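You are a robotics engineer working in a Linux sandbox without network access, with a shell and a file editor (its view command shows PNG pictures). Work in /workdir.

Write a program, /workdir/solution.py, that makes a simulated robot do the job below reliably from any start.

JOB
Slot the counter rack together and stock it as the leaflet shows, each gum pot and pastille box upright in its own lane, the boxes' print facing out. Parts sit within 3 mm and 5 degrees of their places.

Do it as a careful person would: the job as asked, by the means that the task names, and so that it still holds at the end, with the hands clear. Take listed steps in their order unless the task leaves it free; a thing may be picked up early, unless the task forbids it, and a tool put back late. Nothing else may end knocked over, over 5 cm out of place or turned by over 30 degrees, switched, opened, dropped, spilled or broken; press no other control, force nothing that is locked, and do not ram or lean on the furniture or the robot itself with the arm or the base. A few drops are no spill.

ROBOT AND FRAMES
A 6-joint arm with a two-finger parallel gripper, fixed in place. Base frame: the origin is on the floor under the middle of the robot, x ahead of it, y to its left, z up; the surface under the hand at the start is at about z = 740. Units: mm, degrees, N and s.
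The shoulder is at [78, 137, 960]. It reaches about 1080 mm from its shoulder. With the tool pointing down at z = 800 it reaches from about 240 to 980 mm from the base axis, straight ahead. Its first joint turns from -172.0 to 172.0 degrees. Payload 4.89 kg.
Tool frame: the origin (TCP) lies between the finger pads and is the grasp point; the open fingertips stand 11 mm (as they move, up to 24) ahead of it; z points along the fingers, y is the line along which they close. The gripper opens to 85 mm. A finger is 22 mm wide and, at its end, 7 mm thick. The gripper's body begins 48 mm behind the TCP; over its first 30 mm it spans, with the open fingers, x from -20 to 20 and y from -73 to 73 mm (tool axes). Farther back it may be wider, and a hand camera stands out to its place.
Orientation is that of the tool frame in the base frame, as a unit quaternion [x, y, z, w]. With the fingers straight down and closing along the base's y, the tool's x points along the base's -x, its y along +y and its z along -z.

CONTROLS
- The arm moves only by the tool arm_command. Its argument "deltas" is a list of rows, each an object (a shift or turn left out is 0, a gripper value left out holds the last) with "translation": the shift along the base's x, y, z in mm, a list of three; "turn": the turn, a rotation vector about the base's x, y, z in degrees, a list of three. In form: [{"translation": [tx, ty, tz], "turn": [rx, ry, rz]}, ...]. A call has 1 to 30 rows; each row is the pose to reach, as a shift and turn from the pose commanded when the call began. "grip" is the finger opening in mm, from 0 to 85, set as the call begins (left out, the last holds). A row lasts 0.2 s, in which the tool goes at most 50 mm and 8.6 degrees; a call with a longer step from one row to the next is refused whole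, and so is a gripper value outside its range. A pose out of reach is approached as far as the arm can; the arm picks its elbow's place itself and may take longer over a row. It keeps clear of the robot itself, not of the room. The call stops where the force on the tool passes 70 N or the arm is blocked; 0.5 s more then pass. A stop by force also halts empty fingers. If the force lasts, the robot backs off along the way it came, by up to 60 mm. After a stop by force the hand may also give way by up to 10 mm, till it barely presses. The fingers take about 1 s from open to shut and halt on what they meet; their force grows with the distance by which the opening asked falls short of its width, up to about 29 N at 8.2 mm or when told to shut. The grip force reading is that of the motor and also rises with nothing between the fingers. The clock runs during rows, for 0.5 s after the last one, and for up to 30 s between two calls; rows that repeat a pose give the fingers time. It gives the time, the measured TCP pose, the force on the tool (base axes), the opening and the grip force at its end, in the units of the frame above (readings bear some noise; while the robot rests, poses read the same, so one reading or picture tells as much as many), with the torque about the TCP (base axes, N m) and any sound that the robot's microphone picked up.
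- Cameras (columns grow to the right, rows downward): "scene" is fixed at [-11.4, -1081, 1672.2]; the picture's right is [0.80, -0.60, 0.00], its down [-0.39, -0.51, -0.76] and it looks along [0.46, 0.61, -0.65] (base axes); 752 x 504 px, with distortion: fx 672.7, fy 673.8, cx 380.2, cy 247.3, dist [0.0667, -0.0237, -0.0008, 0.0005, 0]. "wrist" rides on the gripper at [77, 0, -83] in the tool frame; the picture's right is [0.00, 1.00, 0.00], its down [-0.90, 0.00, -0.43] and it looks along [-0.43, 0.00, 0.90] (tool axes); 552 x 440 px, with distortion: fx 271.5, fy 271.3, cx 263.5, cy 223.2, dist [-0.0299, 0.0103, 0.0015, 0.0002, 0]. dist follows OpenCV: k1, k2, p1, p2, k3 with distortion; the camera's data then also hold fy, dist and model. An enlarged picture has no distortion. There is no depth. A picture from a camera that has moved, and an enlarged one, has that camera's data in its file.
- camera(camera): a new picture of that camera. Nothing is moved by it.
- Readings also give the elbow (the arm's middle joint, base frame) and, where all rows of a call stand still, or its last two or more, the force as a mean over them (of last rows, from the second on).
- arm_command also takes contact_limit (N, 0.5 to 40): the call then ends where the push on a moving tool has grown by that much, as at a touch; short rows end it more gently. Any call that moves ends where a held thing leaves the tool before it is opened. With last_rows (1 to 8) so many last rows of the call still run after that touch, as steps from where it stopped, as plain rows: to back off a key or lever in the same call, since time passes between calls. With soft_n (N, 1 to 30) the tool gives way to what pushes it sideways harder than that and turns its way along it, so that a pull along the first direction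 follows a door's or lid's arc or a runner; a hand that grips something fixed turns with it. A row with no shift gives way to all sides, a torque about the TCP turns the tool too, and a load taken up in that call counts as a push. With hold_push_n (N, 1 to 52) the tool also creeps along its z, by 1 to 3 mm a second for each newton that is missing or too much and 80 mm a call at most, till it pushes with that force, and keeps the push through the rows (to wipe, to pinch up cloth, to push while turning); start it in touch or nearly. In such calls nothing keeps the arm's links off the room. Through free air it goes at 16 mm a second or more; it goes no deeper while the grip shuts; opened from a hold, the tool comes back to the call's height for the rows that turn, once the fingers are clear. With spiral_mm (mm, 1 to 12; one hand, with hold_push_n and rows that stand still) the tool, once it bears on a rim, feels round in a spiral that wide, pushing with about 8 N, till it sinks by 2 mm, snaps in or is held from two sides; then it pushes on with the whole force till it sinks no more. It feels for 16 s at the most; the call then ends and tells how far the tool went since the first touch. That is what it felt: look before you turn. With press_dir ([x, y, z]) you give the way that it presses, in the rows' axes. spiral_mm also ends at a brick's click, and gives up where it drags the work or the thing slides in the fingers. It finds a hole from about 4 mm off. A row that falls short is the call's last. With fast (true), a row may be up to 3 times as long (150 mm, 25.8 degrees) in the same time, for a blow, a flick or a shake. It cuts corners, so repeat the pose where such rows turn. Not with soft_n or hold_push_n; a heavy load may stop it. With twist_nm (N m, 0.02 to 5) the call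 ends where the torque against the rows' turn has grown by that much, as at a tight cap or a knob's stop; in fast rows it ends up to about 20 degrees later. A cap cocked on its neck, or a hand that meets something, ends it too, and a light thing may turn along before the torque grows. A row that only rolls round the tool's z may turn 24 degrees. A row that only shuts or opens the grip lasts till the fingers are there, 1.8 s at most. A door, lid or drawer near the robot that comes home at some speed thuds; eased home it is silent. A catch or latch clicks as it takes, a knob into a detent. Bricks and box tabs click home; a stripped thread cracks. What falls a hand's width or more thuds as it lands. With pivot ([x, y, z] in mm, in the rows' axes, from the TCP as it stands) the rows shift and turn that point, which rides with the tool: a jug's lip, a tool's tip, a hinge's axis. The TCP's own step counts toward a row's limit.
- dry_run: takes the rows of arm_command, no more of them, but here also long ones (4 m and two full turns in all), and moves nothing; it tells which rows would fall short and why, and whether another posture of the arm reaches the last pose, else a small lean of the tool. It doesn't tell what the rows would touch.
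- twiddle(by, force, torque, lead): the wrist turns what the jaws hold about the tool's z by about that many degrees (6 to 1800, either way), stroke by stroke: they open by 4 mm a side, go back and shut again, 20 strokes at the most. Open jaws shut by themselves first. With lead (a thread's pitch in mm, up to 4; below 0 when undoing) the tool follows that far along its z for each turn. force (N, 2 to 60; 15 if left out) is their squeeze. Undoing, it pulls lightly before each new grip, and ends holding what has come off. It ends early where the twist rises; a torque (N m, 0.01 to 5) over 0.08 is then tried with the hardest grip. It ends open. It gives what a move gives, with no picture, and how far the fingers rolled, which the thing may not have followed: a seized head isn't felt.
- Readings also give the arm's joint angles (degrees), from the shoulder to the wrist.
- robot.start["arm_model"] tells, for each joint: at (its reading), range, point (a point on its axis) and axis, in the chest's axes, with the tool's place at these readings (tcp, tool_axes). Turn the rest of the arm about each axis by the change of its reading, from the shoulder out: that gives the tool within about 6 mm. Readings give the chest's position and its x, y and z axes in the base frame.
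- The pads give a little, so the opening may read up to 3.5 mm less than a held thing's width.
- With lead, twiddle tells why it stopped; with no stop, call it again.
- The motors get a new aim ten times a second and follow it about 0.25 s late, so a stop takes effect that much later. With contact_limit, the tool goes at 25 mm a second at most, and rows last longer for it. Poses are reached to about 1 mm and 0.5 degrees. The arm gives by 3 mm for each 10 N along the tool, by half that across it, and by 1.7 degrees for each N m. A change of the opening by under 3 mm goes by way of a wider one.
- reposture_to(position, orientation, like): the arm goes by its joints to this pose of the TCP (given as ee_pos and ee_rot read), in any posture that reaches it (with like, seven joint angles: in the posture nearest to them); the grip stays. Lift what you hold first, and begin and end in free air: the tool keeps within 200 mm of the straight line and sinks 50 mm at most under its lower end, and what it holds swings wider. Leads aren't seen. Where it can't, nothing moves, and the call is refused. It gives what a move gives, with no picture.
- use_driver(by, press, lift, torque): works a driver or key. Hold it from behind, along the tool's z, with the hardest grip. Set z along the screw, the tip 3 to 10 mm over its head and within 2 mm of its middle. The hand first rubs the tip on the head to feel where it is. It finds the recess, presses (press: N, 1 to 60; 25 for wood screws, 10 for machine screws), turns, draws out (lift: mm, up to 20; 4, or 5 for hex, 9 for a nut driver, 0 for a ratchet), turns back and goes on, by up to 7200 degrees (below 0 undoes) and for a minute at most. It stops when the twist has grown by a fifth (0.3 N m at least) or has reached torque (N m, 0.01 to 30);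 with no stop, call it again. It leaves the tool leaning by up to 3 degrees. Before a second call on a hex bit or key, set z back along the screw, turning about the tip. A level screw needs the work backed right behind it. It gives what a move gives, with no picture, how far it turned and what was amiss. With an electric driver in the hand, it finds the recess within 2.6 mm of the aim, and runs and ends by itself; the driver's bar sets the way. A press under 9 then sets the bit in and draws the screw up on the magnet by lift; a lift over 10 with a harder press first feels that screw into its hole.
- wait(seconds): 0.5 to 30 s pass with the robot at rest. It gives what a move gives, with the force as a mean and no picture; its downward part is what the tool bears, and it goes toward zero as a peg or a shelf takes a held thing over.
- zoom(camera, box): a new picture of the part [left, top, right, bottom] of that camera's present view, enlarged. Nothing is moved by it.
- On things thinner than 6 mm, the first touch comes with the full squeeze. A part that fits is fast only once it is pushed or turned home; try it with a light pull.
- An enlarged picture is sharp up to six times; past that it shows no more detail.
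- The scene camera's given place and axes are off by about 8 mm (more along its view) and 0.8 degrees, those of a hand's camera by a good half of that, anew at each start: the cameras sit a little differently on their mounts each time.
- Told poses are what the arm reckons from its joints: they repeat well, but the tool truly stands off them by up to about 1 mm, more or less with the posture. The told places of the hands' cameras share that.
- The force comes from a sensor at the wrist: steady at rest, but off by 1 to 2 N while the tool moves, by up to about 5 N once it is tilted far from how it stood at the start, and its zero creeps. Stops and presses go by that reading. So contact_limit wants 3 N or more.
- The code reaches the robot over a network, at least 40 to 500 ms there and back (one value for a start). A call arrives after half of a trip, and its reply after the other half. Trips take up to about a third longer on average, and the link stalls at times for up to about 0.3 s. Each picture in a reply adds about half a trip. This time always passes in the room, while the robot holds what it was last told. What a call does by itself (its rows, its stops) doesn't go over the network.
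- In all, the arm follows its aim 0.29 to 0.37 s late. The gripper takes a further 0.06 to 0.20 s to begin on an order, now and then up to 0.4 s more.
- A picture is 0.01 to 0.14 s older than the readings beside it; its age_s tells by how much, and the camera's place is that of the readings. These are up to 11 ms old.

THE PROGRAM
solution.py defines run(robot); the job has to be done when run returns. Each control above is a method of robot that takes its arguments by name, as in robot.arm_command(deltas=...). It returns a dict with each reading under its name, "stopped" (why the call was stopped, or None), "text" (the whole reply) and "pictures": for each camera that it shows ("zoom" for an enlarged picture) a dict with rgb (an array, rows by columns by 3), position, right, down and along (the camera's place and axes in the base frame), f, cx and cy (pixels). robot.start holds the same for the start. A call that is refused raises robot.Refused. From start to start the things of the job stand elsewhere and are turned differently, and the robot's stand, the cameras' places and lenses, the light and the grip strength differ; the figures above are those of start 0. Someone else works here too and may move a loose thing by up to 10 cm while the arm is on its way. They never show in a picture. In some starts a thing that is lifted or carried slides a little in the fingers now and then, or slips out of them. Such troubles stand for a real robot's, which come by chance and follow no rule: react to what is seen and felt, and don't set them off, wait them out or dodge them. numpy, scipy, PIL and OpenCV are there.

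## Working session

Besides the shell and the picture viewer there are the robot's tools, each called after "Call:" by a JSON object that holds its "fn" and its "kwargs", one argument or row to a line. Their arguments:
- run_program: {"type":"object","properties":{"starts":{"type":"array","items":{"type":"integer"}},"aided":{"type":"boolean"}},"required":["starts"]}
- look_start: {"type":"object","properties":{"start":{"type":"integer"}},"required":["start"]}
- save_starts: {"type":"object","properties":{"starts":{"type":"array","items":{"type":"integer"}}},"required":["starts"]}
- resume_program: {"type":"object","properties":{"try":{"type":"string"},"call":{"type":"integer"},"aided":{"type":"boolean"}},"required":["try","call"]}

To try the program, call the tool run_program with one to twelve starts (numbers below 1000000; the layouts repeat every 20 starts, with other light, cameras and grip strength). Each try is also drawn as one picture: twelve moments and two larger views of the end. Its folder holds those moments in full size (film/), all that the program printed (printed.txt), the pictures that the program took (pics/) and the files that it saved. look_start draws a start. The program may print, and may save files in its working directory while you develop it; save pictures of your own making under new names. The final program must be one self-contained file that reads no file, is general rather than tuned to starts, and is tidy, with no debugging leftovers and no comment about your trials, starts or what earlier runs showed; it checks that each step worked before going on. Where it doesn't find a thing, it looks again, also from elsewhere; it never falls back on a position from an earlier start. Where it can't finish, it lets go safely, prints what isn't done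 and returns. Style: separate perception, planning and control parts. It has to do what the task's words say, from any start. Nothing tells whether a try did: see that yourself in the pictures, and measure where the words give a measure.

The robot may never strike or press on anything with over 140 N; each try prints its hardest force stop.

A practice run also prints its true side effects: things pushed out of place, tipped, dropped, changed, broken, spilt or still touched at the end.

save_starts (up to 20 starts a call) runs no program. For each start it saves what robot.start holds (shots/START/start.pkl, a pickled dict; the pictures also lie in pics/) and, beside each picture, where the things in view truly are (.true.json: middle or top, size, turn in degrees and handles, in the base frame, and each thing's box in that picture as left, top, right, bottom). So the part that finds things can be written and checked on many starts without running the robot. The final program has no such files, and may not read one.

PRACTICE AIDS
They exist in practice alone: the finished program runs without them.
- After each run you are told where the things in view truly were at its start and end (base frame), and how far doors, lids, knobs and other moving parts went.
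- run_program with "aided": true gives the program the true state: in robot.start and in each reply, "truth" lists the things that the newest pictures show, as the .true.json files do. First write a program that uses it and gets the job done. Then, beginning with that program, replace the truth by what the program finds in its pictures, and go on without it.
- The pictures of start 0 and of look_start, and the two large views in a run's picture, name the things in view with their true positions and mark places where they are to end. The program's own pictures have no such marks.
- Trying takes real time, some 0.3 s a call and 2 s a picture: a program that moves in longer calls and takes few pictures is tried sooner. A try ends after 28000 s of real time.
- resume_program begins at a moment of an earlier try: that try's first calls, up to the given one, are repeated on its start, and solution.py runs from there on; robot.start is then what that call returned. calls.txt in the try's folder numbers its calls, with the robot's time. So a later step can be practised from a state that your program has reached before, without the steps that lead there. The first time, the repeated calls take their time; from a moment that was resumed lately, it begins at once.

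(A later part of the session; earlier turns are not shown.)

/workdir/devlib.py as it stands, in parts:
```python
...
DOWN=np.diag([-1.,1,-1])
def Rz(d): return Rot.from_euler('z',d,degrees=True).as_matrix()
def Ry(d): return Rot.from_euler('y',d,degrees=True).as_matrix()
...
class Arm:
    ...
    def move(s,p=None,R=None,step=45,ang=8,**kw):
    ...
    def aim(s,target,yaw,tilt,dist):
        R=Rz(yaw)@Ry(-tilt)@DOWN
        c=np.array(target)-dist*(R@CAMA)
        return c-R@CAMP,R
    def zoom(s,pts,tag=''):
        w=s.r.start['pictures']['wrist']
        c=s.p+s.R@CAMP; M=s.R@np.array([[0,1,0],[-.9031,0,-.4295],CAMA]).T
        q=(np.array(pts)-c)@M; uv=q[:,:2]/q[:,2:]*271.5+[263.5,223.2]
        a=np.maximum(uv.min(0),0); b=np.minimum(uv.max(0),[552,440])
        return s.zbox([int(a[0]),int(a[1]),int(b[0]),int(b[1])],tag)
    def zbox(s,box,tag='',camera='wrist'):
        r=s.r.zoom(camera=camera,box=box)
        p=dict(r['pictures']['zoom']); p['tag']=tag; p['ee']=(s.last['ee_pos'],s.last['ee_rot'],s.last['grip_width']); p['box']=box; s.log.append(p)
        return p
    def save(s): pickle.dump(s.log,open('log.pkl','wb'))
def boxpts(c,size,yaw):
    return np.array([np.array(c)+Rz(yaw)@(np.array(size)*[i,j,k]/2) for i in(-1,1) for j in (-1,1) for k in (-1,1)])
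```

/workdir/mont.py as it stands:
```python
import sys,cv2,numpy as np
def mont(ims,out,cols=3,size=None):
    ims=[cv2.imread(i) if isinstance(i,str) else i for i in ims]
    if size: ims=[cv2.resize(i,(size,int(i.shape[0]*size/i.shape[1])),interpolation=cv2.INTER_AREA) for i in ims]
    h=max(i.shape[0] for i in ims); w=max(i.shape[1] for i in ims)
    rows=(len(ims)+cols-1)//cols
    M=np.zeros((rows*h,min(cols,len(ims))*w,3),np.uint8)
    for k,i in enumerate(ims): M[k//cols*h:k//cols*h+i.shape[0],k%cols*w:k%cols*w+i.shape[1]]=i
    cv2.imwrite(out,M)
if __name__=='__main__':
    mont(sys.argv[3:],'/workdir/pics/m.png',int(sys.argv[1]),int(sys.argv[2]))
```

Call:
{"fn": "run_program", "kwargs": {
  "starts": [5]
}}

```text
start 5: the program ran to its end; ended at 47 s after 45 calls; force stops 0; side effects: none; picture: runs/004_start5/film.png
truly, at the start (base frame, mm): rack base middle [606.0, -167.0, 761.0], turned 156.0 degrees; side panel middle [626.0, 132.0, 795.0], turned 1.0 degrees; lane divider middle [628.0, 56.0, 778.0], turned 1.0 degrees; lane divider middle [627.0, 94.0, 778.0], turned 1.0 degrees; side panel middle [628.0, 18.0, 795.0], turned 1.0 degrees; price rail middle [756.0, -336.0, 762.0], turned -7.0 degrees; price rail middle [751.0, -374.0, 762.0], turned -7.0 degrees; header board middle [746.0, -412.0, 813.0], turned -7.0 degrees; gum pot middle [870.0, -592.0, 775.0], turned 175.0 degrees; gum pot middle [478.0, -449.0, 775.0], turned -61.0 degrees; gum pot middle [849.0, -516.0, 775.0], turned 31.0 degrees; pastille box middle [840.0, -92.0, 780.0], turned 3.0 degrees; pastille box middle [773.0, 198.0, 780.0], turned -17.0 degrees; pastille box middle [861.0, 47.0, 780.0], turned 97.0 degrees; grooved stand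 middle [627.0, 75.0, 749.0], turned -89.0 degrees
truly, at the end (base frame, mm): rack base middle [606.0, -167.0, 761.0], turned 156.0 degrees; side panel middle [626.0, 132.0, 795.0], turned 1.0 degrees; lane divider middle [628.0, 56.0, 778.0], turned 1.0 degrees; lane divider middle [627.0, 94.0, 778.0], turned 1.0 degrees; side panel middle [628.0, 18.0, 795.0], turned 1.0 degrees; price rail middle [756.0, -336.0, 762.0], turned -7.0 degrees; price rail middle [751.0, -374.0, 762.0], turned -7.0 degrees; header board middle [746.0, -412.0, 813.0], turned -7.0 degrees; gum pot middle [870.0, -592.0, 775.0], turned 175.0 degrees; gum pot middle [478.0, -449.0, 775.0], turned -61.0 degrees; gum pot middle [849.0, -516.0, 775.0], turned 31.0 degrees; pastille box middle [840.0, -92.0, 780.0], turned 3.0 degrees; pastille box middle [861.0, 47.0, 780.0], turned 97.0 degrees; grooved stand middle [751.0, -374.0, 749.0], turned -97.0 degrees
00.  940.] {'grip': 0} -> 13.3 [469.8, -300.2, 940.4] [-0.1, 0.7, 0.6] [-0.12, -0.01, 0.01] 0.0 19.5 None -51.5
move [ 470. -300.  860.] {} -> 17.4 [470.4, -299.7, 860.0] [0.0, 0.2, -1.0] [-0.04, 0.05, -0.03] 0.0 19.4 None -64.0
move [ 470. -300.  860.] {'grip': 0} -> 18.4 [470.4, -300.0, 860.0] [-0.1, 0.2, -1.0] [-0.05, 0.04, -0.03] 0.0 19.8 None -64.0
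move [ 470. -300.  860.] {'grip': 20} -> 21.5 [470.4, -299.9, 860.0] [0.3, 0.5, -0.9] [-0.07, 0.07, -0.02] 20.1 0.1 None -64.0
move [ 470. -300.  860.] {'grip': 50} -> 24.7 [470.4, -299.9, 860.0] [0.2, 0.8, -0.7] [-0.09, 0.04, 0.0] 50.2 0.0 None -64.0
move [ 470. -300.  860.] {'grip': 85} -> 28.0 [470.4, -299.9, 860.0] [0.2, 0.6, -0.7] [-0.07, 0.03, -0.02] 84.7 0.0 None -64.0
move [ 470. -300.  860.] {'grip': 20} -> 32.8 [470.5, -300.0, 860.0] [-0.8, 0.5, -0.1] [-0.03, -0.11, 0.04] 20.1 0.1 None -154.0
move [ 470. -300.  960.] {} -> 37.1 [469.9, -300.2, 960.2] [0.6, -0.3, 0.8] [0.02, 0.09, 0.01] 20.1 0.2 None -51.6
move [ 470.  -299.7  960. ] {} -> 38.0 [470.0, -300.0, 959.8] [0.5, 0.3, 0.1] [-0.05, 0.07, -0.02] 20.1 0.2 None -51.5
move [ 470.  -299.4  960. ] {} -> 39.0 [470.0, -300.0, 959.8] [0.4, 0.3, 0.4] [-0.05, 0.06, 0.0] 20.1 0.0 None -51.5
move [ 470.  -299.1  960. ] {} -> 39.9 [469.6, -299.2, 959.7] [0.6, 0.0, 0.5] [-0.01, 0.09, -0.01] 20.1 0.1 None -51.5
move [ 470.  -298.8  960. ] {} -> 40.9 [470.1, -298.8, 959.7] [0.1, 0.4, 0.7] [-0.08, 0.02, 0.01] 20.1 0.2 None -51.4
move [ 470.  -298.5  960. ] {} -> 41.9 [470.1, -298.9, 959.8] [0.4, 0.4, 0.7] [-0.06, 0.05, 0.0] 20.1 0.1 None -51.4
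move [ 470.  -298.2  960. ] {} -> 42.8 [470.1, -298.9, 959.8] [0.5, 0.2, 0.6] [-0.04, 0.07, 0.0] 20.1 0.1 None -51.4
move [ 470.  -298.2  960. ] {} -> 43.8 [470.1, -298.9, 959.8] [0.7, 0.2, 0.6] [-0.05, 0.11, 0.0] 20.1 0.0 None -51.4
[0.0, 1.0, 0.0, 0.0]
move [ 470.  -298.2  960. ] {} -> 44.7 [470.1, -298.9, 959.8] [0.6, 0.2, -0.2] [-0.05, 0.09, 0.0] 20.1 0.1 None -51.9
[-0.004, 1.0, -0.001, 0.0]
move [ 470.  -298.2  960. ] {} -> 45.6 [470.1, -298.9, 959.8] [0.7, 0.2, 0.1] [-0.04, 0.1, 0.0] 20.1 0.1 None -51.9
[-0.004, 1.0, -0.001, 0.0]
clock: 47.3
ee_pos: [470.1, -298.9, 959.8]
ee_rot: [-0.004, 1.0, -0.001, 0.0]
ft_force: [0.3, 0.1, -0.2]
mean force: [0.65, 0.1, -0.24]
ft_torque: [-0.03, 0.05, 0.0]
grip_width: 20.1
finger_force: 0.0
joint angles: [-51.4, 5.6, 0.0, 111.9, 117.6, 90.0, -51.9]
elbow: [91.2, -27.9, 1382.8]
chest position: [0.2, -0.0, 960.0]
chest axes: [[1.0, 0.0, 0.0], [0.0, 1.0, 0.0], [0.0, 0.0, 1.0]]
```

```bash
cd /workdir; python3 -c "
import pickle,cv2,numpy as np
from mont import mont
from scipy.spatial.transform import Rotation as Rot
L=pickle.load(open('runs/004_start5/log.pkl','rb'))
B=lambda p:(255*(p['rgb'][...,::-1]/255.)**0.6).astype(np.uint8)
mont([B(p) for p in L if p['tag'] in('full85','fl85','fr85','full20','full0','fm0')],'pics/m0.png')
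ims=[]
for p in L:
    if p['tag'] in('g0','g20','g50','gside'):
        R=Rot.from_quat(p['ee'][1]).as_matrix(); a,b=np.meshgrid(np.arange(-110,110,.5),np.arange(-180,40,.5))
        X=np.array(p['ee'][0])+a[...,None]*R[:,0 if p['tag']=='gside' else 1]+b[...,None]*R[:,2]-p['position']
        z=X@p['along']; im=cv2.remap(B(p),(X@p['right']/z*p['f']+p['cx']).astype('f4'),(X@p['down']/z*p['f']+p['cy']).astype('f4'),1)
        for k in range(-100,110,20): im[::3,(k+110)*2]=(0,255,0); cv2.putText(im,str(k),((k+110)*2-10,435),0,.35,(0,0,255))
        for k in range(-160,40,20): im[(k+180)*2,::3]=(0,255,0); cv2.putText(im,str(k),(0,(k+180)*2),0,.35,(0,0,255))
        ims.append(im)
mont(ims,'pics/m1.png',4)
"
```

```text
(no output)
```

View /workdir/pics/m0.png

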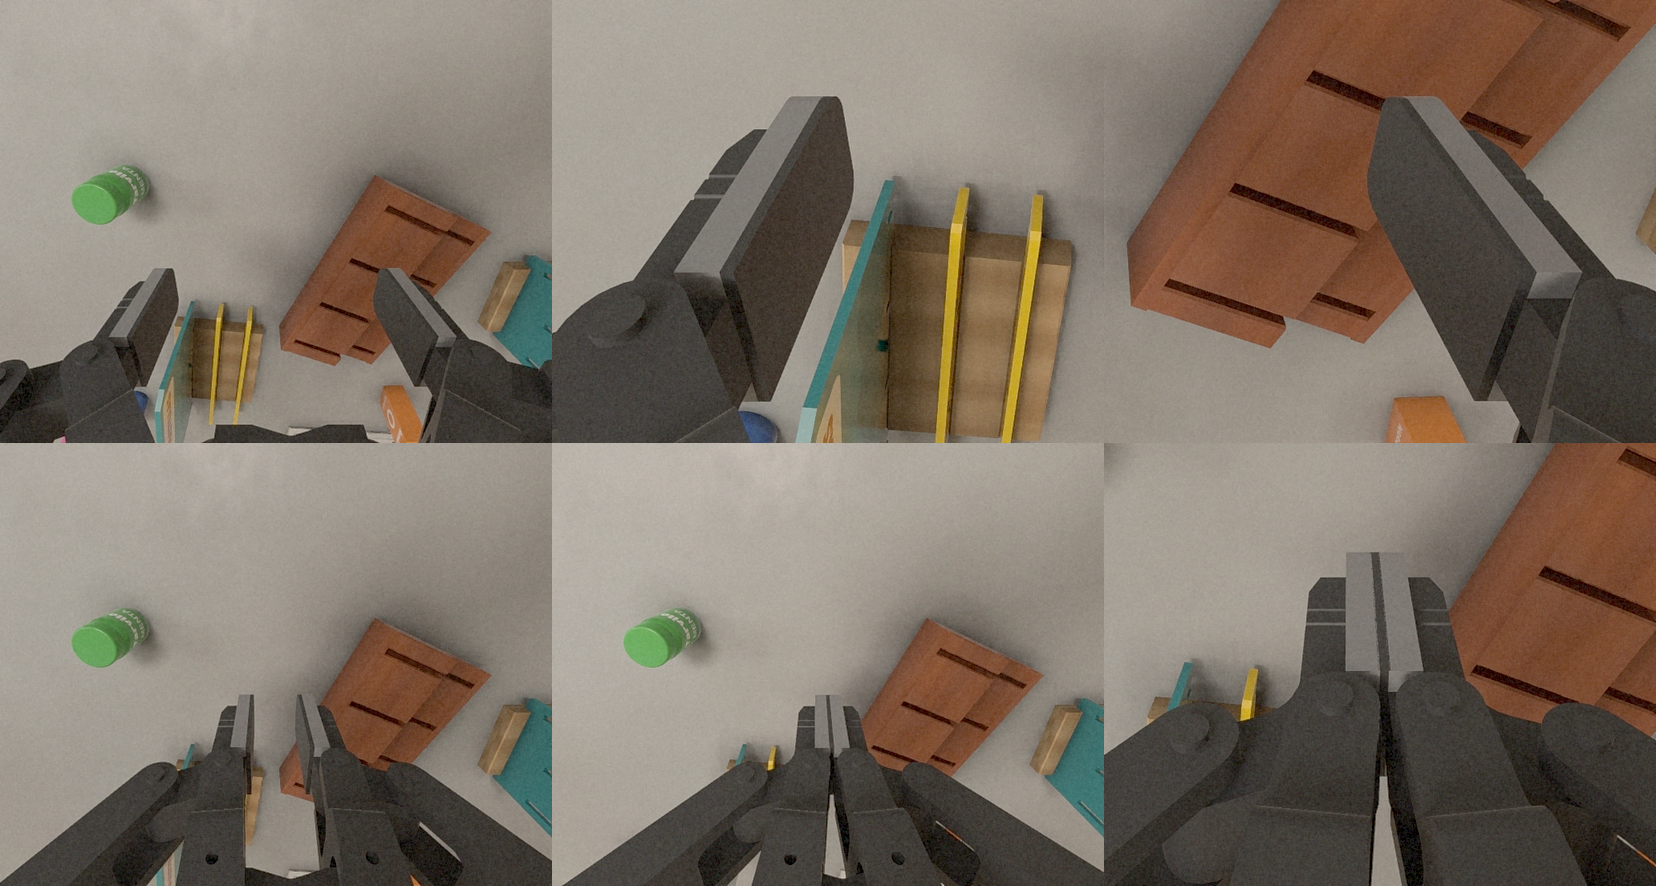

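View /workdir/pics/m1.png

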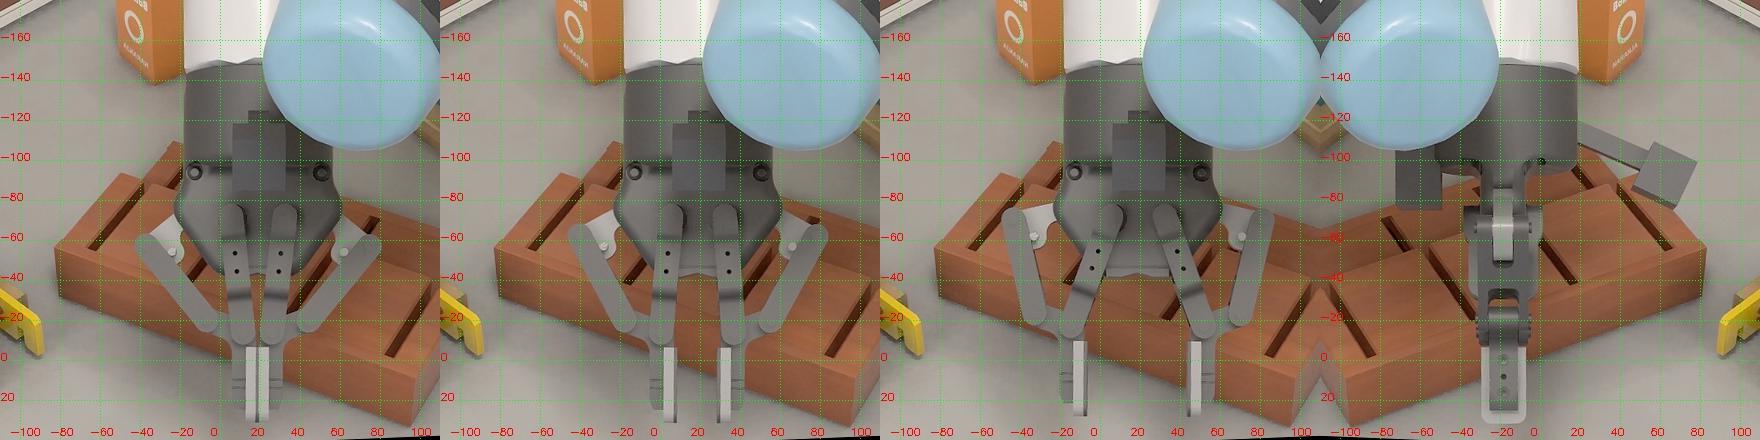

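```bash
cd /workdir
cat devlib.py > solution.py; cat >> solution.py <<'EOF'
def run(robot):
    a=Arm(robot)
    a.move([606,-167,850],DOWN)
    a.zbox([200,100,330,204])
    for i in range(8): a.move(a.p+[0,0.2,0]); a.zbox([200,100,330,204])
    for i in range(4): a.move(a.p+[0,-0.2,0]); a.zbox([200,100,330,204])
    for i in range(4): a.move(a.p+[0.2,0,0]); a.zbox([200,100,330,204])
    p=a.p.copy()
    for d in ([0,0,10],[0,0,10],[0,0,60],[30,0,0],[-30,0,0],[0,30,0],[0,-30,0]):
        a.move(p+d); a.move(p); a.zbox([200,100,330,204])
    a.last=robot.wait(seconds=2); a.zbox([200,100,330,204])
    for i in range(3): a.move(R=Rz(0.15)@a.R); a.zbox([200,100,330,204])
    a.save()
EOF
sed -i 's/^        print(.move/        if 0: print("""move"""+'"'"'/' solution.py; grep -n "if 0" solution.py
```

```text
20:        if 0: print("""move"""+'',np.round(p,1),kw,'->',l['clock'],l['ee_pos'],l['ft_force'],l['ft_torque'],l['grip_width'],l['finger_force'],l['stopped'],l['joint angles'][-1])
```

Call:
{"fn": "run_program", "kwargs": {
  "starts": [5]
}}

```text
start 5: the program ran to its end; ended at 40 s after 63 calls; force stops 0; side effects: none; picture: runs/005_start5/film.png
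truly, at the start (base frame, mm): rack base middle [606.0, -167.0, 761.0], turned 156.0 degrees; side panel middle [626.0, 132.0, 795.0], turned 1.0 degrees; lane divider middle [628.0, 56.0, 778.0], turned 1.0 degrees; lane divider middle [627.0, 94.0, 778.0], turned 1.0 degrees; side panel middle [628.0, 18.0, 795.0], turned 1.0 degrees; price rail middle [756.0, -336.0, 762.0], turned -7.0 degrees; price rail middle [751.0, -374.0, 762.0], turned -7.0 degrees; header board middle [746.0, -412.0, 813.0], turned -7.0 degrees; gum pot middle [870.0, -592.0, 775.0], turned 175.0 degrees; gum pot middle [478.0, -449.0, 775.0], turned -61.0 degrees; gum pot middle [849.0, -516.0, 775.0], turned 31.0 degrees; pastille box middle [840.0, -92.0, 780.0], turned 3.0 degrees; pastille box middle [773.0, 198.0, 780.0], turned -17.0 degrees; pastille box middle [861.0, 47.0, 780.0], turned 97.0 degrees; grooved stand middle [627.0, 75.0, 749.0], turned -89.0 degrees
truly, at the end (base frame, mm): rack base middle [606.0, -167.0, 761.0], turned 156.0 degrees; side panel middle [626.0, 132.0, 795.0], turned 1.0 degrees; lane divider middle [628.0, 56.0, 778.0], turned 1.0 degrees; lane divider middle [627.0, 94.0, 778.0], turned 1.0 degrees; side panel middle [628.0, 18.0, 795.0], turned 1.0 degrees; price rail middle [756.0, -336.0, 762.0], turned -7.0 degrees; price rail middle [751.0, -374.0, 762.0], turned -7.0 degrees; header board middle [746.0, -412.0, 813.0], turned -7.0 degrees; gum pot middle [870.0, -592.0, 775.0], turned 175.0 degrees; gum pot middle [478.0, -449.0, 775.0], turned -61.0 degrees; gum pot middle [849.0, -516.0, 775.0], turned 31.0 degrees; pastille box middle [840.0, -92.0, 780.0], turned 3.0 degrees; grooved stand middle [627.0, 75.0, 749.0], turned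 -89.0 degrees; grooved stand middle [751.0, -374.0, 749.0], turned -97.0 degrees; leaflet middle [1044.0, -59.0, 873.0], turned -96.0 degrees
```

```bash
cd /workdir; python3 -c "
import pickle,cv2,numpy as np
np.set_printoptions(suppress=True,precision=2,linewidth=200)
from scipy.spatial.transform import Rotation as Rot
L=pickle.load(open('runs/005_start5/log.pkl','rb'))
p0=L[0]
def rect(p):
    a,b=np.meshgrid(np.arange(535,575,.1),np.arange(-200,-135,.1))
    X=np.stack([a,b,0*a+770],-1)-p0['position']; z=X@p0['along']
    return cv2.GaussianBlur(cv2.remap(p['rgb'][...,0].astype('f4'),(X@p0['right']/z*p['f']+p['cx']).astype('f4'),(X@p0['down']/z*p['f']+p['cy']).astype('f4'),1),(0,0),3)
r0=rect(p0); C=lambda p:np.c_[p['right'],p['down'],p['along']]
for p in L:
    W=np.eye(2,3,dtype='f4'); cc,W=cv2.findTransformECC(r0,rect(p),W,cv2.MOTION_TRANSLATION)
    X=np.array([555,-167,770.]); q=C(p).T@(X-p['position']); d=C(p0)@q; Y=p0['position']+d*(770-p0['position'][2])/d[2]
    print('img',-W[:,2]*.1,'pred',(X-Y)[:2],'ee',np.array(p['ee'][0])-[606,-167,850],'cam',p['position']-[529,-167,933],Rot.from_matrix(C(p)@C(p0).T).as_rotvec(degrees=True),p['ee'][1])
"
```

```text
img [0. 0.] pred [0.   0.01] ee [-0.3 -0.1  0. ] cam [-0.3 -0.6 -0.4] [-0. -0. -0.] [0.0, 1.0, 0.002, 0.0]
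img [ 0.28 -0.05] pred [0.24 0.06] ee [-0.2 -0.1  0.1] cam [-0.2 -0.3 -0.4] [-0.09 -0.05  0.  ] [0.0, 1.0, 0.0, 0.001]
img [ 0.27 -0.06] pred [0.24 0.05] ee [-0.2 -0.1  0. ] cam [-0.2 -0.3 -0.4] [-0.09 -0.05  0.  ] [0.0, 1.0, 0.0, 0.001]
img [ 0.26 -0.07] pred [0.24 0.05] ee [-0.2 -0.1  0.1] cam [-0.2 -0.3 -0.4] [-0.09 -0.05  0.  ] [0.0, 1.0, 0.0, 0.001]
img [ 0.26 -0.06] pred [0.24 0.05] ee [-0.2 -0.1  0.1] cam [-0.2 -0.3 -0.4] [-0.09 -0.05  0.  ] [0.0, 1.0, 0.0, 0.001]
img [0.47 1.05] pred [0.33 1.09] ee [ 0.3  1.  -0.2] cam [-0.1  0.8 -0.5] [-0.11 -0.05 -0.  ] [0.0, 1.0, 0.0, 0.001]
img [0.41 1.  ] pred [0.19 1.11] ee [ 0.3  1.  -0.2] cam [-0.2  0.8 -0.6] [-0.11 -0.04 -0.01] [0.0, 1.0, 0.0, 0.001]
img [0.43 0.99] pred [0.21 1.1 ] ee [ 0.3  1.  -0.2] cam [-0.2  0.8 -0.5] [-0.11 -0.04 -0.01] [0.0, 1.0, 0.0, 0.001]
img [0.42 0.97] pred [0.21 1.1 ] ee [ 0.3  1.  -0.2] cam [-0.2  0.8 -0.5] [-0.11 -0.04 -0.01] [0.0, 1.0, 0.0, 0.001]
img [0.41 0.97] pred [0.21 1.1 ] ee [ 0.3  1.  -0.2] cam [-0.2  0.8 -0.5] [-0.11 -0.04 -0.01] [0.0, 1.0, 0.0, 0.001]
img [0.42 1.  ] pred [0.21 1.1 ] ee [ 0.3  1.  -0.2] cam [-0.2  0.8 -0.5] [-0.11 -0.04 -0.01] [0.0, 1.0, 0.0, 0.001]
img [0.39 0.99] pred [0.21 1.1 ] ee [ 0.3  1.  -0.2] cam [-0.2  0.8 -0.5] [-0.11 -0.04 -0.01] [0.0, 1.0, 0.0, 0.001]
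img [0.41 1.01] pred [0.21 1.1 ] ee [ 0.3  1.  -0.2] cam [-0.2  0.8 -0.5] [-0.11 -0.04 -0.01] [0.0, 1.0, 0.0, 0.001]
img [0.42 1.01] pred [0.21 1.1 ] ee [ 0.3  1.  -0.2] cam [-0.2  0.8 -0.5] [-0.11 -0.04 -0.01] [0.0, 1.0, 0.0, 0.001]
img [0.42 0.97] pred [0.21 1.1 ] ee [ 0.3  1.  -0.2] cam [-0.2  0.8 -0.5] [-0.11 -0.04 -0.01] [0.0, 1.0, 0.0, 0.001]
img [0.41 1.  ] pred [0.21 1.1 ] ee [ 0.3  1.  -0.2] cam [-0.2  0.8 -0.5] [-0.11 -0.04 -0.01] [0.0, 1.0, 0.0, 0.001]
img [1.5  0.94] pred [1.17 0.84] ee [ 1.3  0.8 -0.1] cam [ 0.8  0.5 -0.3] [-0.09 -0.02  0.01] [0.0, 1.0, 0.0, 0.001]
img [1.4  0.86] pred [1.11 0.74] ee [1.  0.8 0. ] cam [ 0.7  0.4 -0.3] [-0.1  -0.03  0.  ] [0.0, 1.0, 0.0, 0.001]
img [1.5  1.04] pred [1.2  0.82] ee [0.9 0.8 0.7] cam [0.7 0.5 0.2] [-0.1  -0.04  0.  ] [0.0, 1.0, 0.0, 0.001]
img [1.81 0.74] pred [1.55 0.67] ee [1.3 0.8 0. ] cam [ 1.2  0.3 -0.2] [-0.08 -0.01  0.  ] [0.0, 1.0, 0.0, 0.001]
img [1.61 0.78] pred [1.2  0.79] ee [ 1.   0.7 -0.4] cam [ 0.6  0.5 -0.8] [-0.11 -0.13  0.  ] [0.0, 1.0, 0.0, 0.002]
img [1.21 0.96] pred [1.05 1.21] ee [ 0.6  0.7 -0.4] cam [ 0.7  0.9 -0.6] [-0.11 -0.03  0.01] [0.0, 1.0, 0.0, 0.0]
img [0.97 0.67] pred [0.79 0.86] ee [0.4 0.7 0. ] cam [ 0.3  0.4 -0.2] [-0.06 -0.05  0.01] [0.0, 1.0, 0.001, 0.001]
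img [0.95 0.7 ] pred [0.8  1.01] ee [0.5 0.5 0.1] cam [ 0.3  0.9 -0.3] [-0.18 -0.06 -0.01] [0.0, 1.0, -0.001, 0.001]
img [0.92 0.59] pred [0.77 0.8 ] ee [0.5 0.4 0. ] cam [ 0.3  0.5 -0.3] [-0.11 -0.05 -0.  ] [0.0, 1.0, 0.0, 0.001]
img [0.91 0.59] pred [0.77 0.8 ] ee [0.5 0.4 0. ] cam [ 0.3  0.5 -0.3] [-0.11 -0.05 -0.01] [0.0, 1.0, 0.0, 0.001]
img [0.91 0.6 ] pred [0.77 0.8 ] ee [0.5 0.4 0. ] cam [ 0.3  0.5 -0.3] [-0.11 -0.05 -0.01] [0.0, 1.0, 0.0, 0.001]
img [1.02 0.09] pred [0.52 0.23] ee [0.5 0.4 0.1] cam [ 0.1 -0.3 -0.4] [-0.11 -0.04  0.51] [-0.004, 1.0, 0.0, 0.001]
```

```bash
cd /workdir
mkdir -p src; cat > src/a_head.py <<'EOF'
"""Slots the counter rack together and stocks it as its leaflet shows.

Units are mm, degrees and N. Poses are 4 x 4 matrices in the robot's base frame.
The parts of this file: geometry, product, perception, planning, control, job.
"""
from dataclasses import dataclass, field

import cv2
import numpy as np
from scipy.ndimage import gaussian_filter1d
from scipy.optimize import least_squares
from scipy.spatial.transform import Rotation


# ================================================================ geometry

def shift(x=0.0, y=0.0, z=0.0):
    pose = np.eye(4)
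    pose[:3, 3] = x, y, z
    return pose


def turn(x=0.0, y=0.0, z=0.0):
    pose = np.eye(4)
    pose[:3, :3] = cv2.Rodrigues(np.radians([x, y, z]))[0]
    return pose


def nudge(six):
    """The pose made of a shift (first three) and a rotation vector (last three)."""
    pose = turn(*six[3:])
    pose[:3, 3] = six[:3]
    return pose


def as_six(pose):
    return np.r_[pose[:3, 3], Rotation.from_matrix(pose[:3, :3]).as_rotvec(degrees=True)]


def inverse(pose):
    result = np.eye(4)
    result[:3, :3] = pose[:3, :3].T
    result[:3, 3] = -pose[:3, :3].T @ pose[:3, 3]
    return result


def apply(pose, points):
    return np.asarray(points, float) @ pose[:3, :3].T + pose[:3, 3]


def unit(vectors):
    return vectors / (np.linalg.norm(vectors, axis=-1, keepdims=True) + 1e-12)


def wrap(angle):
    return (angle + 180.0) % 360.0 - 180.0


def yaw_of(pose):
    return np.degrees(np.arctan2(pose[1, 0], pose[0, 0]))


def tilt_of(pose):
    return np.degrees(np.arccos(np.clip(pose[2, 2], -1, 1)))


def levelled(pose):
    return shift(*pose[:3, 3]) @ turn(z=yaw_of(pose))


def gap_between(a, b):
    """Distance and angle between two poses."""
    six = as_six(inverse(a) @ b)
    return np.linalg.norm(six[:3]), np.linalg.norm(six[3:])


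def triangulate(outline):
    """Index triples that tile a counter-clockwise polygon."""
    def side(a, b, c):
        return (b[0] - a[0]) * (c[1] - a[1]) - (b[1] - a[1]) * (c[0] - a[0])

    left, triangles = list(range(len(outline))), []
    while len(left) > 2:
        for k in range(len(left)):
            ear = left[k - 2], left[k - 1], left[k]
            a, b, c = (outline[i] for i in ear)
            if side(a, b, c) > -1e-9 and not any(
                    min(side(a, b, outline[i]), side(b, c, outline[i]), side(c, a, outline[i])) > -1e-9
                    for i in left if i not in ear):
                break
        triangles.append(ear)
        left.remove(ear[1])
    return triangles


class Shape:
    """A solid as triangles, and as points along its edges with the two faces that meet there."""

    def __init__(self, triangles, edges, spacing=3.0):
        self.triangles = np.array(triangles, float)
        self.vertices = np.unique(self.triangles.reshape(-1, 3), axis=0)
        self.low, self.high = self.vertices.min(0), self.vertices.max(0)
        self.middle = (self.low + self.high) / 2
        samples = []
        for a, b, first, second in edges:
            a, b = np.array(a, float), np.array(b, float)
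            count = max(1, round(np.linalg.norm(b - a) / spacing))
            samples += [(a + (b - a) * (k + 1) / (count + 1), unit(b - a), first, second) for k in range(count)]
        self.points, self.tangents, self.first, self.second = np.array(samples, float).transpose(1, 0, 2)


def prism(outline, axis, low, high):
    """Triangles and convex edges of a counter-clockwise outline drawn out along one axis."""
    def point(flat, level):
        return np.insert(np.array(flat, float), axis, level)

    outline = np.array(outline, float)
    steps = unit(np.roll(outline, -1, 0) - outline)
    normals = steps[:, ::-1] * [1, -1]
    triangles = [[point(outline[i], level) for i in tile] for tile in triangulate(outline) for level in (low, high)]
    edges = []
    for k, (a, b) in enumerate(zip(outline, np.roll(outline, -1, 0))):
        triangles += [[point(a, low), point(b, low), point(b, high)], [point(a, low), point(b, high), point(a, high)]]
        for level, sign in ((low, -1), (high, 1)):
            edges.append((point(a, level), point(b, level), point(normals[k], 0), point((0, 0), sign)))
        if normals[k - 1] @ steps[k] < 0:
            edges.append((point(a, low), point(a, high), point(normals[k - 1], 0), point(normals[k], 0)))
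    return triangles, edges


def block(xs, ys, zs):
    return prism([(xs[0], ys[0]), (xs[1], ys[0]), (xs[1], ys[1]), (xs[0], ys[1])], 2, *zs)


def joined(*solids):
    return [t for solid in solids for t in solid[0]], [e for solid in solids for e in solid[1]]


EOF
cat > geo1.py <<'EOF'
exec(open('src/a_head.py').read())
import pickle
from mont import mont
np.set_printoptions(suppress=True,precision=2,linewidth=200)
def told(p):
    T=np.eye(4); T[:3,:3]=Rotation.from_matrix(np.c_[p['right'],p['down'],p['along']]).as_matrix(); T[:3,3]=p['position']; return T
def proj(p,T,X,k=1):
    q=apply(inverse(T),X); return q[...,:2]/q[...,2:]*p['f']*k+[p['cx'],p['cy']]
def base_edges(d):
    x1,x2,w,yf,yb,ys,zl,grow=d; E=[]; W=118+grow; D=74+grow
    xs=[-x2,-x1,x1,x2]
    for y0,y1,z,ye,sg in((yf,ys,zl,-D,-1),(yb,ys,43,D,1)):
        E.append(((-W,ye,z),(W,ye,z),(0,sg,0),40))
        for s in(-1,1): E.append(((s*W,ye,z),(s*W,ys if sg>0 else -25,z),(s,0,0),12))
        for x in xs:
            for s in(-1,1): E.append(((x+s*w/2,y0,z),(x+s*w/2,y1 if sg>0 else -30,z),(-s,0,0),10))
            E.append(((x-w/2,y0,z),(x+w/2,y0,z),(0,-sg,0),3))
    for a,b in zip(xs,xs[1:]): E.append(((a+4,ys,43),(b-4,ys,43),(0,-1,0),10))
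    P=[];Tn=[];O=[]
    for a,b,o,n in E:
        a,b=np.array(a),np.array(b)
        for k in range(n): P.append(a+(b-a)*(k+1)/(n+1)); Tn.append(unit(b-a)); O.append(o)
    return np.array(P),np.array(Tn),np.array(O,float)
def search(F,uv,t,n,r):
    s=np.arange(-r-2,r+2.01,.5); g=0
    for k in(-2,-1,0,1,2):
        q=(uv+k*t)[:,None]+s[:,None]*n[:,None]; g=g+cv2.remap(F,q[...,0].astype('f4'),q[...,1].astype('f4'),1)/5
    d=-gaussian_filter1d(g,1.6,axis=1,order=1)*2; i=d[:,4:-4].argmax(1)+4; a=np.arange(len(i))
    off=s[i]+.25*(d[a,i-1]-d[a,i+1])/np.minimum(d[a,i-1]-2*d[a,i]+d[a,i+1],-1e-6)
    return off,d[a,i]*(abs(off)<r)
def calib(V,x0,freef=False):
    x=np.r_[np.zeros(6),x0,32.5,97.5,6,-65.5,65.5,0,18,0,0,np.zeros(6*len(V))]
    def st(x): return nudge(x[:6]),shift(*x[6:9])@turn(z=x[9]),base_edges(x[10:18])
    for it,r in enumerate((14,12,10,8,6,4,3,2,2)):
        M,B,(P,Tn,O)=st(x); obs=[]
        for j,p in enumerate(V):
            T=told(p)@M@nudge(x[19+6*j:25+6*j]); k=1+x[18]/100; uv=proj(p,T,apply(B,P),k); t=unit(proj(p,T,apply(B,P+Tn*.1),k)-uv); n=t[:,::-1]*[1,-1]
            n*=np.sign(((proj(p,T,apply(B,P+O*.1),k)-uv)*n).sum(1))[:,None]
            im=p['rgb'].astype('f4'); off,s=search(im[...,0]-im[...,1],uv,t,n,r); obs.append((uv+n*off[:,None],n,s>2))
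        def res(x):
            M,B,(P,_,_)=st(x)
            R=[((proj(p,told(p)@M@nudge(x[19+6*j:25+6*j]),apply(B,P),1+x[18]/100)-q)*n).sum(1)[ok] for j,(p,(q,n,ok)) in enumerate(zip(V,obs))]
            R=np.concatenate(R); c=r/4; R=np.sign(R)*c*np.sqrt(np.log1p((R/c)**2))
            return np.r_[R,x[19:]/np.tile([.15]*3+[.05]*3,len(V)),x[18]*(0.1 if freef else 100),x[:3]/5,(x[8]-740)/.5,(x[10:18]-[32.5,97.5,6,-65.5,65.5,0,18,0])*(10 if it<3 else 0)]
        o=least_squares(res,x,max_nfev=6); x=o.x
    print('mount',x[:6],'base',x[6:10],'dims',x[10:18],'f%',x[18],'med',np.median(abs(o.fun))); print(x[19:].reshape(-1,6))
    return x
if __name__=='__main__':
    L=pickle.load(open('runs/003_start5/log.pkl','rb')); V=[p for p in L if p['tag']=='base']
    calib(V,[606,-167,740,156],True)
    x=calib(V,[606,-167,740,156]); np.save('cal5.npy',x)
    ims=[]
    for j in (0,2):
        p=V[j]; a,b=np.meshgrid(np.arange(-125,125,.3),np.arange(80,-80,-.3)); X=np.stack([a,b,np.where(b>x[15],43,x[16])],-1)
        uv=proj(p,told(p)@nudge(x[:6])@nudge(x[19+6*j:25+6*j]),apply(shift(*x[6:9])@turn(z=x[9]),X)).astype('f4')
        im=cv2.convertScaleAbs(cv2.remap(p['rgb'][...,::-1],uv[...,0],uv[...,1],2),alpha=1.8)
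        for q in base_edges(x[10:18])[0]: cv2.circle(im,(round((q[0]+125)/.3),round((80-q[1])/.3)),1,(0,255,0),-1)
        ims.append(im)
    mont(ims,'pics/m.png',2)
EOF
time python3 geo1.py
```

```text
mount [-5.28  4.89  0.73  0.45  0.15 -0.09] base [ 607.12 -167.1   739.58  155.89] dims [ 32.86  98.53   5.74 -66.3   66.3   -5.18  17.84   1.2 ] f% -0.31623274453683964 med 0.1767577774753198
[[-0.04 -0.03 -0.09  0.02 -0.02  0.  ]
 [ 0.12  0.03 -0.01 -0.05  0.08  0.03]
 [-0.01 -0.01 -0.15 -0.01 -0.02 -0.02]
 [-0.08  0.02  0.25  0.04 -0.04 -0.02]]
mount [-5.39  4.79 -0.26  0.43  0.17 -0.11] base [ 607.1  -167.11  739.54  155.91] dims [ 32.86  98.53   5.74 -66.3   66.3   -5.18  17.83   1.2 ] f% -0.00019552687538110756 med 0.1741253041331052
[[-0.04 -0.03 -0.1   0.03 -0.02  0.  ]
 [ 0.13  0.03 -0.01 -0.05  0.08  0.04]
 [-0.01 -0.01 -0.15 -0.02 -0.02 -0.02]
 [-0.08  0.02  0.27  0.04 -0.04 -0.02]]
real	0m28.450s
user	0m36.675s
sys	0m0.224s
```

View /workdir/pics/m.png

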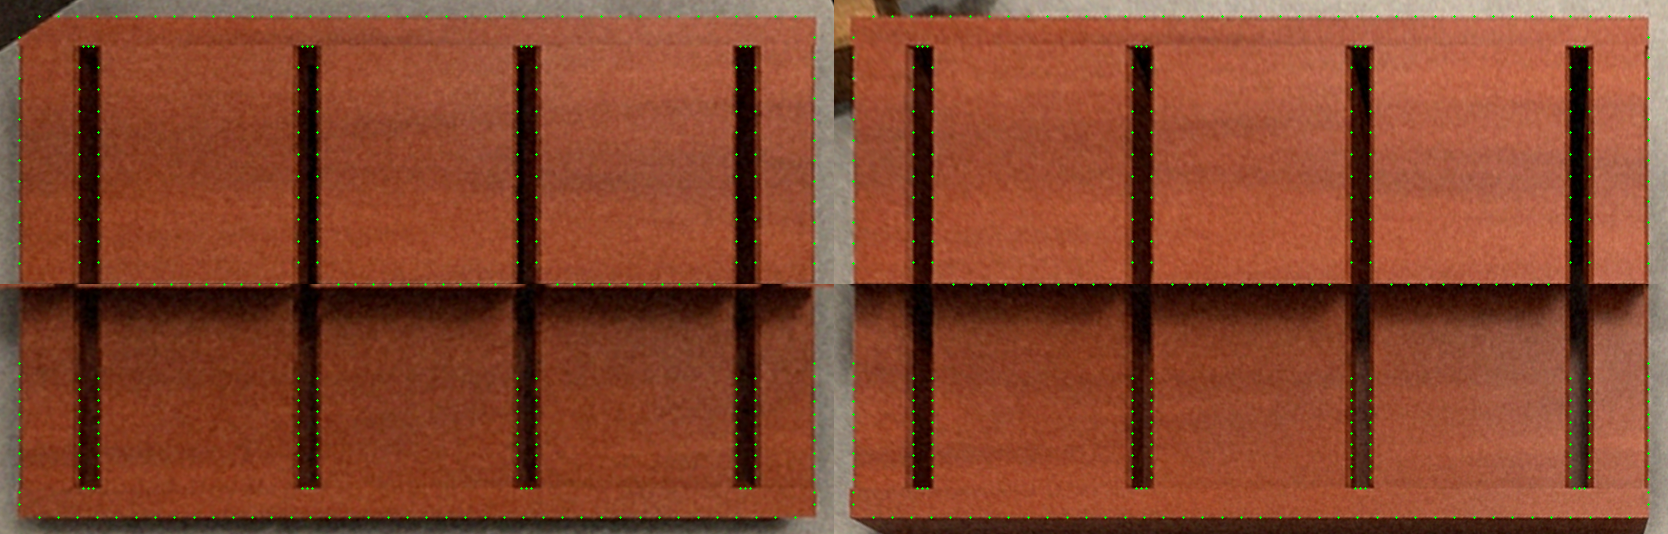

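```bash
cd /workdir; cat devlib.py > solution.py; cat >> solution.py <<'EOF'
def szoom(a,pt,half,tag):
    s=a.r.start['pictures']['scene']; q=np.array(pt)-s['position']; z=q@s['along']
    u=q@s['right']/z*s['f']+s['cx']-12; v=q@s['down']/z*s['f']+s['cy']+4; h=half/z*s['f']
    return a.zbox([int(max(0,u-h)),int(max(0,v-h*.66)),int(min(752,u+h)),int(min(504,v+h*.66))],tag,'scene')
def run(robot):
    a=Arm(robot)
    s=robot.start['pictures']['scene']
    a.move(*a.aim([627,18,790],45,10,330)); a.move(*a.aim([627,18,790],91,22,230)); a.zoom(boxpts([628,18,795],[140,5,110],1),'side')
    a.move(*a.aim([627,56,790],91,5,230)); a.zoom(boxpts([628,56,778],[140,5,70],1),'div')
    a.move([650,-200,1050],DOWN); a.move(*a.aim([756,-336,765],-97,20,260)); a.zoom(boxpts([756,-336,762],[240,5,40],-7),'rail'); a.zoom(boxpts([746,-412,813],[240,5,140],-7),'head')
    for name,c,yaw,top in (('div',(628,56),1,809),('side',(628,18),1,819),('rail',(756,-336),-7,778),('head',(746,-412),-7,878)):
        R=Rz(yaw)@DOWN; g=np.array([*c,top+24-16.])
        a.move([*a.p[:2],1050]); a.move([*c,1000],R,grip=16); a.move(g+[0,0,30]); a.move(g,contact_limit=10)
        a.move(grip=0); a.zbox([130,0,410,300],name+'_hand0')
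        a.move(g+[0,0,20],contact_limit=15); a.move([*c,1030]); print(robot.wait(seconds=1)['mean force'])
        a.zbox([130,0,410,300],name+'_hand1')
        P=np.array([470,-300,950.]); d=s['position']-P; az=np.degrees(np.arctan2(-d[1],-d[0]))
        a.move(P,Rz(az)@Ry(40)@Rz(-90)@DOWN); szoom(a,P+a.R[:,2]*(top-748+16)/2,85 if name in('div','side') else 130,name+'_scene')
        a.move([*c,1030],R); a.move(g+[0,0,16]); a.move(g-[0,0,2],contact_limit=8); a.move(grip=16); a.move(g+[0,0,40])
    a.save()
EOF
sed -i 's/^        print(.move.,np.round(p,1),kw/        if kw: print(np.round(p,1),kw/' solution.py
```

```text
(no output)
```

Call:
{"fn": "run_program", "kwargs": {
  "starts": [5]
}}

```text
start 5: the program ran to its end; ended at 112 s after 77 calls; force stops 0; side effects: none; picture: runs/006_start5/film.png
truly, at the start (base frame, mm): rack base middle [606.0, -167.0, 761.0], turned 156.0 degrees; side panel middle [626.0, 132.0, 795.0], turned 1.0 degrees; lane divider middle [628.0, 56.0, 778.0], turned 1.0 degrees; lane divider middle [627.0, 94.0, 778.0], turned 1.0 degrees; side panel middle [628.0, 18.0, 795.0], turned 1.0 degrees; price rail middle [756.0, -336.0, 762.0], turned -7.0 degrees; price rail middle [751.0, -374.0, 762.0], turned -7.0 degrees; header board middle [746.0, -412.0, 813.0], turned -7.0 degrees; gum pot middle [870.0, -592.0, 775.0], turned 175.0 degrees; gum pot middle [478.0, -449.0, 775.0], turned -61.0 degrees; gum pot middle [849.0, -516.0, 775.0], turned 31.0 degrees; pastille box middle [840.0, -92.0, 780.0], turned 3.0 degrees; pastille box middle [773.0, 198.0, 780.0], turned -17.0 degrees; pastille box middle [861.0, 47.0, 780.0], turned 97.0 degrees; grooved stand middle [627.0, 75.0, 749.0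], turned -89.0 degrees
truly, at the end (base frame, mm): rack base middle [606.0, -167.0, 761.0], turned 156.0 degrees; side panel middle [626.0, 132.0, 795.0], turned 1.0 degrees; lane divider middle [627.0, 56.0, 778.0], turned 1.0 degrees; lane divider middle [627.0, 94.0, 778.0], turned 1.0 degrees; side panel middle [628.0, 18.0, 795.0], turned 1.0 degrees; price rail middle [756.0, -336.0, 762.0], turned -7.0 degrees; price rail middle [751.0, -374.0, 762.0], turned -7.0 degrees; header board middle [747.0, -412.0, 813.0], turned -7.0 degrees; gum pot middle [870.0, -592.0, 775.0], turned 175.0 degrees; gum pot middle [478.0, -449.0, 775.0], turned -61.0 degrees; gum pot middle [849.0, -516.0, 775.0], turned 31.0 degrees; pastille box middle [840.0, -92.0, 780.0], turned 3.0 degrees; pastille box middle [773.0, 198.0, 780.0], turned -17.0 degrees; pastille box middle [861.0, 47.0, 780.0], turned 97.0 degrees; grooved stand middle [751.0, -374.0, 749.0], turned -97.0 degrees
.2] [0.6, 0.3, 0.5] [-0.07, 0.09, 0.04] 16.0 0.0 None -12.7
[628.  18. 827.] {'contact_limit': 10} -> 44.8 [628.2, 18.1, 827.3] [1.1, 0.4, -0.2] [-0.07, 0.16, 0.01] 16.0 0.1 None -12.7
[628.  18. 827.] {'grip': 0} -> 46.1 [628.1, 18.2, 827.2] [1.0, 0.6, 0.0] [-0.08, 0.15, 0.02] 5.3 21.5 None -12.7
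[628.  18. 847.] {'contact_limit': 15} -> 47.8 [628.1, 18.0, 847.1] [0.3, 0.4, 0.2] [-0.06, 0.05, -0.01] 4.9 21.9 None -12.7
[0.61, 0.28, -0.73]
[628.  18. 825.] {'contact_limit': 8} -> 60.1 [627.6, 17.5, 827.2] [1.2, 0.0, 0.7] [0.0, 0.15, 0.01] 4.9 21.9 stopped in row 1: the force on the tool changed by as much as was asked; the commanded pose now lies on the row's line, as far along as the tool got -12.9
[628.  18. 825.] {'grip': 16} -> 61.9 [627.6, 17.5, 827.2] [0.6, 0.0, 0.7] [0.0, 0.09, 0.01] 16.0 0.0 None -12.9
[ 756. -336. 1000.] {'grip': 16} -> 67.3 [755.9, -336.4, 1001.5] [0.4, 0.4, 0.0] [-0.08, 0.06, 0.0] 16.0 0.1 None -28.8
[ 756. -336.  786.] {'contact_limit': 10} -> 71.1 [756.0, -335.7, 788.1] [0.2, 0.0, 0.9] [0.0, 0.04, 0.02] 16.0 0.0 None -28.7
[ 756. -336.  786.] {'grip': 0} -> 72.7 [756.0, -335.7, 788.2] [0.4, 0.0, 0.9] [-0.05, 0.06, -0.02] 5.3 21.8 None -28.7
[ 756. -336.  806.] {'contact_limit': 15} -> 74.3 [755.7, -335.9, 807.9] [0.9, 0.1, 0.3] [-0.03, 0.13, -0.01] 4.9 21.5 None -28.7
[0.65, 0.12, -0.15]
[ 756. -336.  784.] {'contact_limit': 8} -> 86.5 [756.2, -336.3, 787.9] [0.8, -0.5, 0.9] [0.02, 0.08, 0.01] 4.9 21.4 stopped in row 1: the force on the tool changed by as much as was asked; the commanded pose now lies on the row's line, as far along as the tool got -28.8
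[ 756. -336.  784.] {'grip': 16} -> 87.8 [756.2, -336.2, 787.9] [0.8, 0.0, 0.6] [-0.01, 0.11, 0.01] 16.0 0.0 None -28.8
[ 746. -412. 1000.] {'grip': 16} -> 91.8 [746.2, -411.9, 1004.1] [0.6, 0.4, 0.1] [-0.06, 0.09, 0.01] 16.0 0.1 None -33.7
[ 746. -412.  886.] {'contact_limit': 10} -> 94.9 [746.1, -411.8, 890.2] [1.0, 0.1, 0.2] [-0.02, 0.13, 0.02] 16.0 0.1 None -33.7
[ 746. -412.  886.] {'grip': 0} -> 96.3 [746.1, -411.7, 889.9] [0.9, 0.2, 0.2] [-0.04, 0.14, -0.01] 5.3 21.8 None -33.6
[ 746. -412.  906.] {'contact_limit': 15} -> 98.0 [746.0, -411.7, 909.7] [-0.2, 0.0, -2.1] [-0.01, -0.04, 0.0] 4.9 22.2 None -33.7
[0.77, 0.87, -1.76]
[ 746. -412.  884.] {'contact_limit': 8} -> 108.7 [746.5, -411.9, 890.0] [0.8, 0.2, 3.0] [0.02, 0.13, 0.02] 4.9 22.1 None -33.6
[ 746. -412.  884.] {'grip': 16} -> 110.7 [746.5, -411.9, 890.1] [0.7, -0.5, 0.6] [0.05, 0.1, 0.02] 16.0 0.1 None -33.6
```

```bash
cd /workdir; sed -i 's/(x\[10:18\]-\[32.5,97.5,6,-65.5,65.5,0,18,0\])\*(10 if it<3 else 0)/(x[10:18]-[32.5,97.5,6,-65.5,65.5,-5,18,0])*(10 if it<3 else np.array([0,100,0,0,0,0,0,0]))/; s/^    calib(V,\[606,-167,740,156\],True)//; s/65.5,65.5,0,18,0,0/65.5,65.5,-5,18,0,0/' geo1.py; python3 geo1.py | head -1
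cat > geo2.py <<'EOF'
from geo1 import *
x=np.load('cal5.npy'); L={p['tag']:p for p in pickle.load(open('runs/006_start5/log.pkl','rb'))}
B=lambda p:(255*(p['rgb'][...,::-1]/255.)**0.6).astype(np.uint8)
def rect(p,pose,y,W,H,s):
    a,b=np.meshgrid(np.arange(-W,W,1/s),np.arange(H,-5,-1/s)); X=np.stack([a,0*a+y,b],-1)
    uv=proj(p,told(p)@nudge(x[:6]),apply(pose,X)).astype('f4'); im=cv2.remap(B(p),uv[...,0],uv[...,1],2)
    for k in range(-W,W,10): im[::4,round((k+W)*s)]=(0,0,255); cv2.putText(im,str(k),(round((k+W)*s)-8,im.shape[0]-3),0,.35,(255,0,0))
    for k in range(0,H,10): im[round((H-k)*s),::4]=(0,0,255); cv2.putText(im,str(k),(0,round((H-k)*s)),0,.35,(255,0,0))
    return im
if __name__=='__main__':
  mont([rect(L['side'],shift(628,18,748)@turn(z=1),-2.5,70,100,6),rect(L['div'],shift(627.6,56,748)@turn(z=1),-2.5,70,100,6)],'pics/m0.png',2)
  mont([B(L[n+'_scene']) for n in('div','side','rail','head')],'pics/m1.png',2)
  mont([B(L[n+'_hand0']) for n in('div','side','rail','head')],'pics/m2.png',4,420)
EOF
python3 geo2.py
```

```text
mount [-4.56  5.41  2.81  0.51  0.04  0.09] base [ 607.23 -167.12  739.64  155.69] dims [ 32.54  97.5    5.65 -65.61  65.65  -5.14  18.03   0.31] f% -7.503152712454015e-05 med 0.21809226395415865
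```

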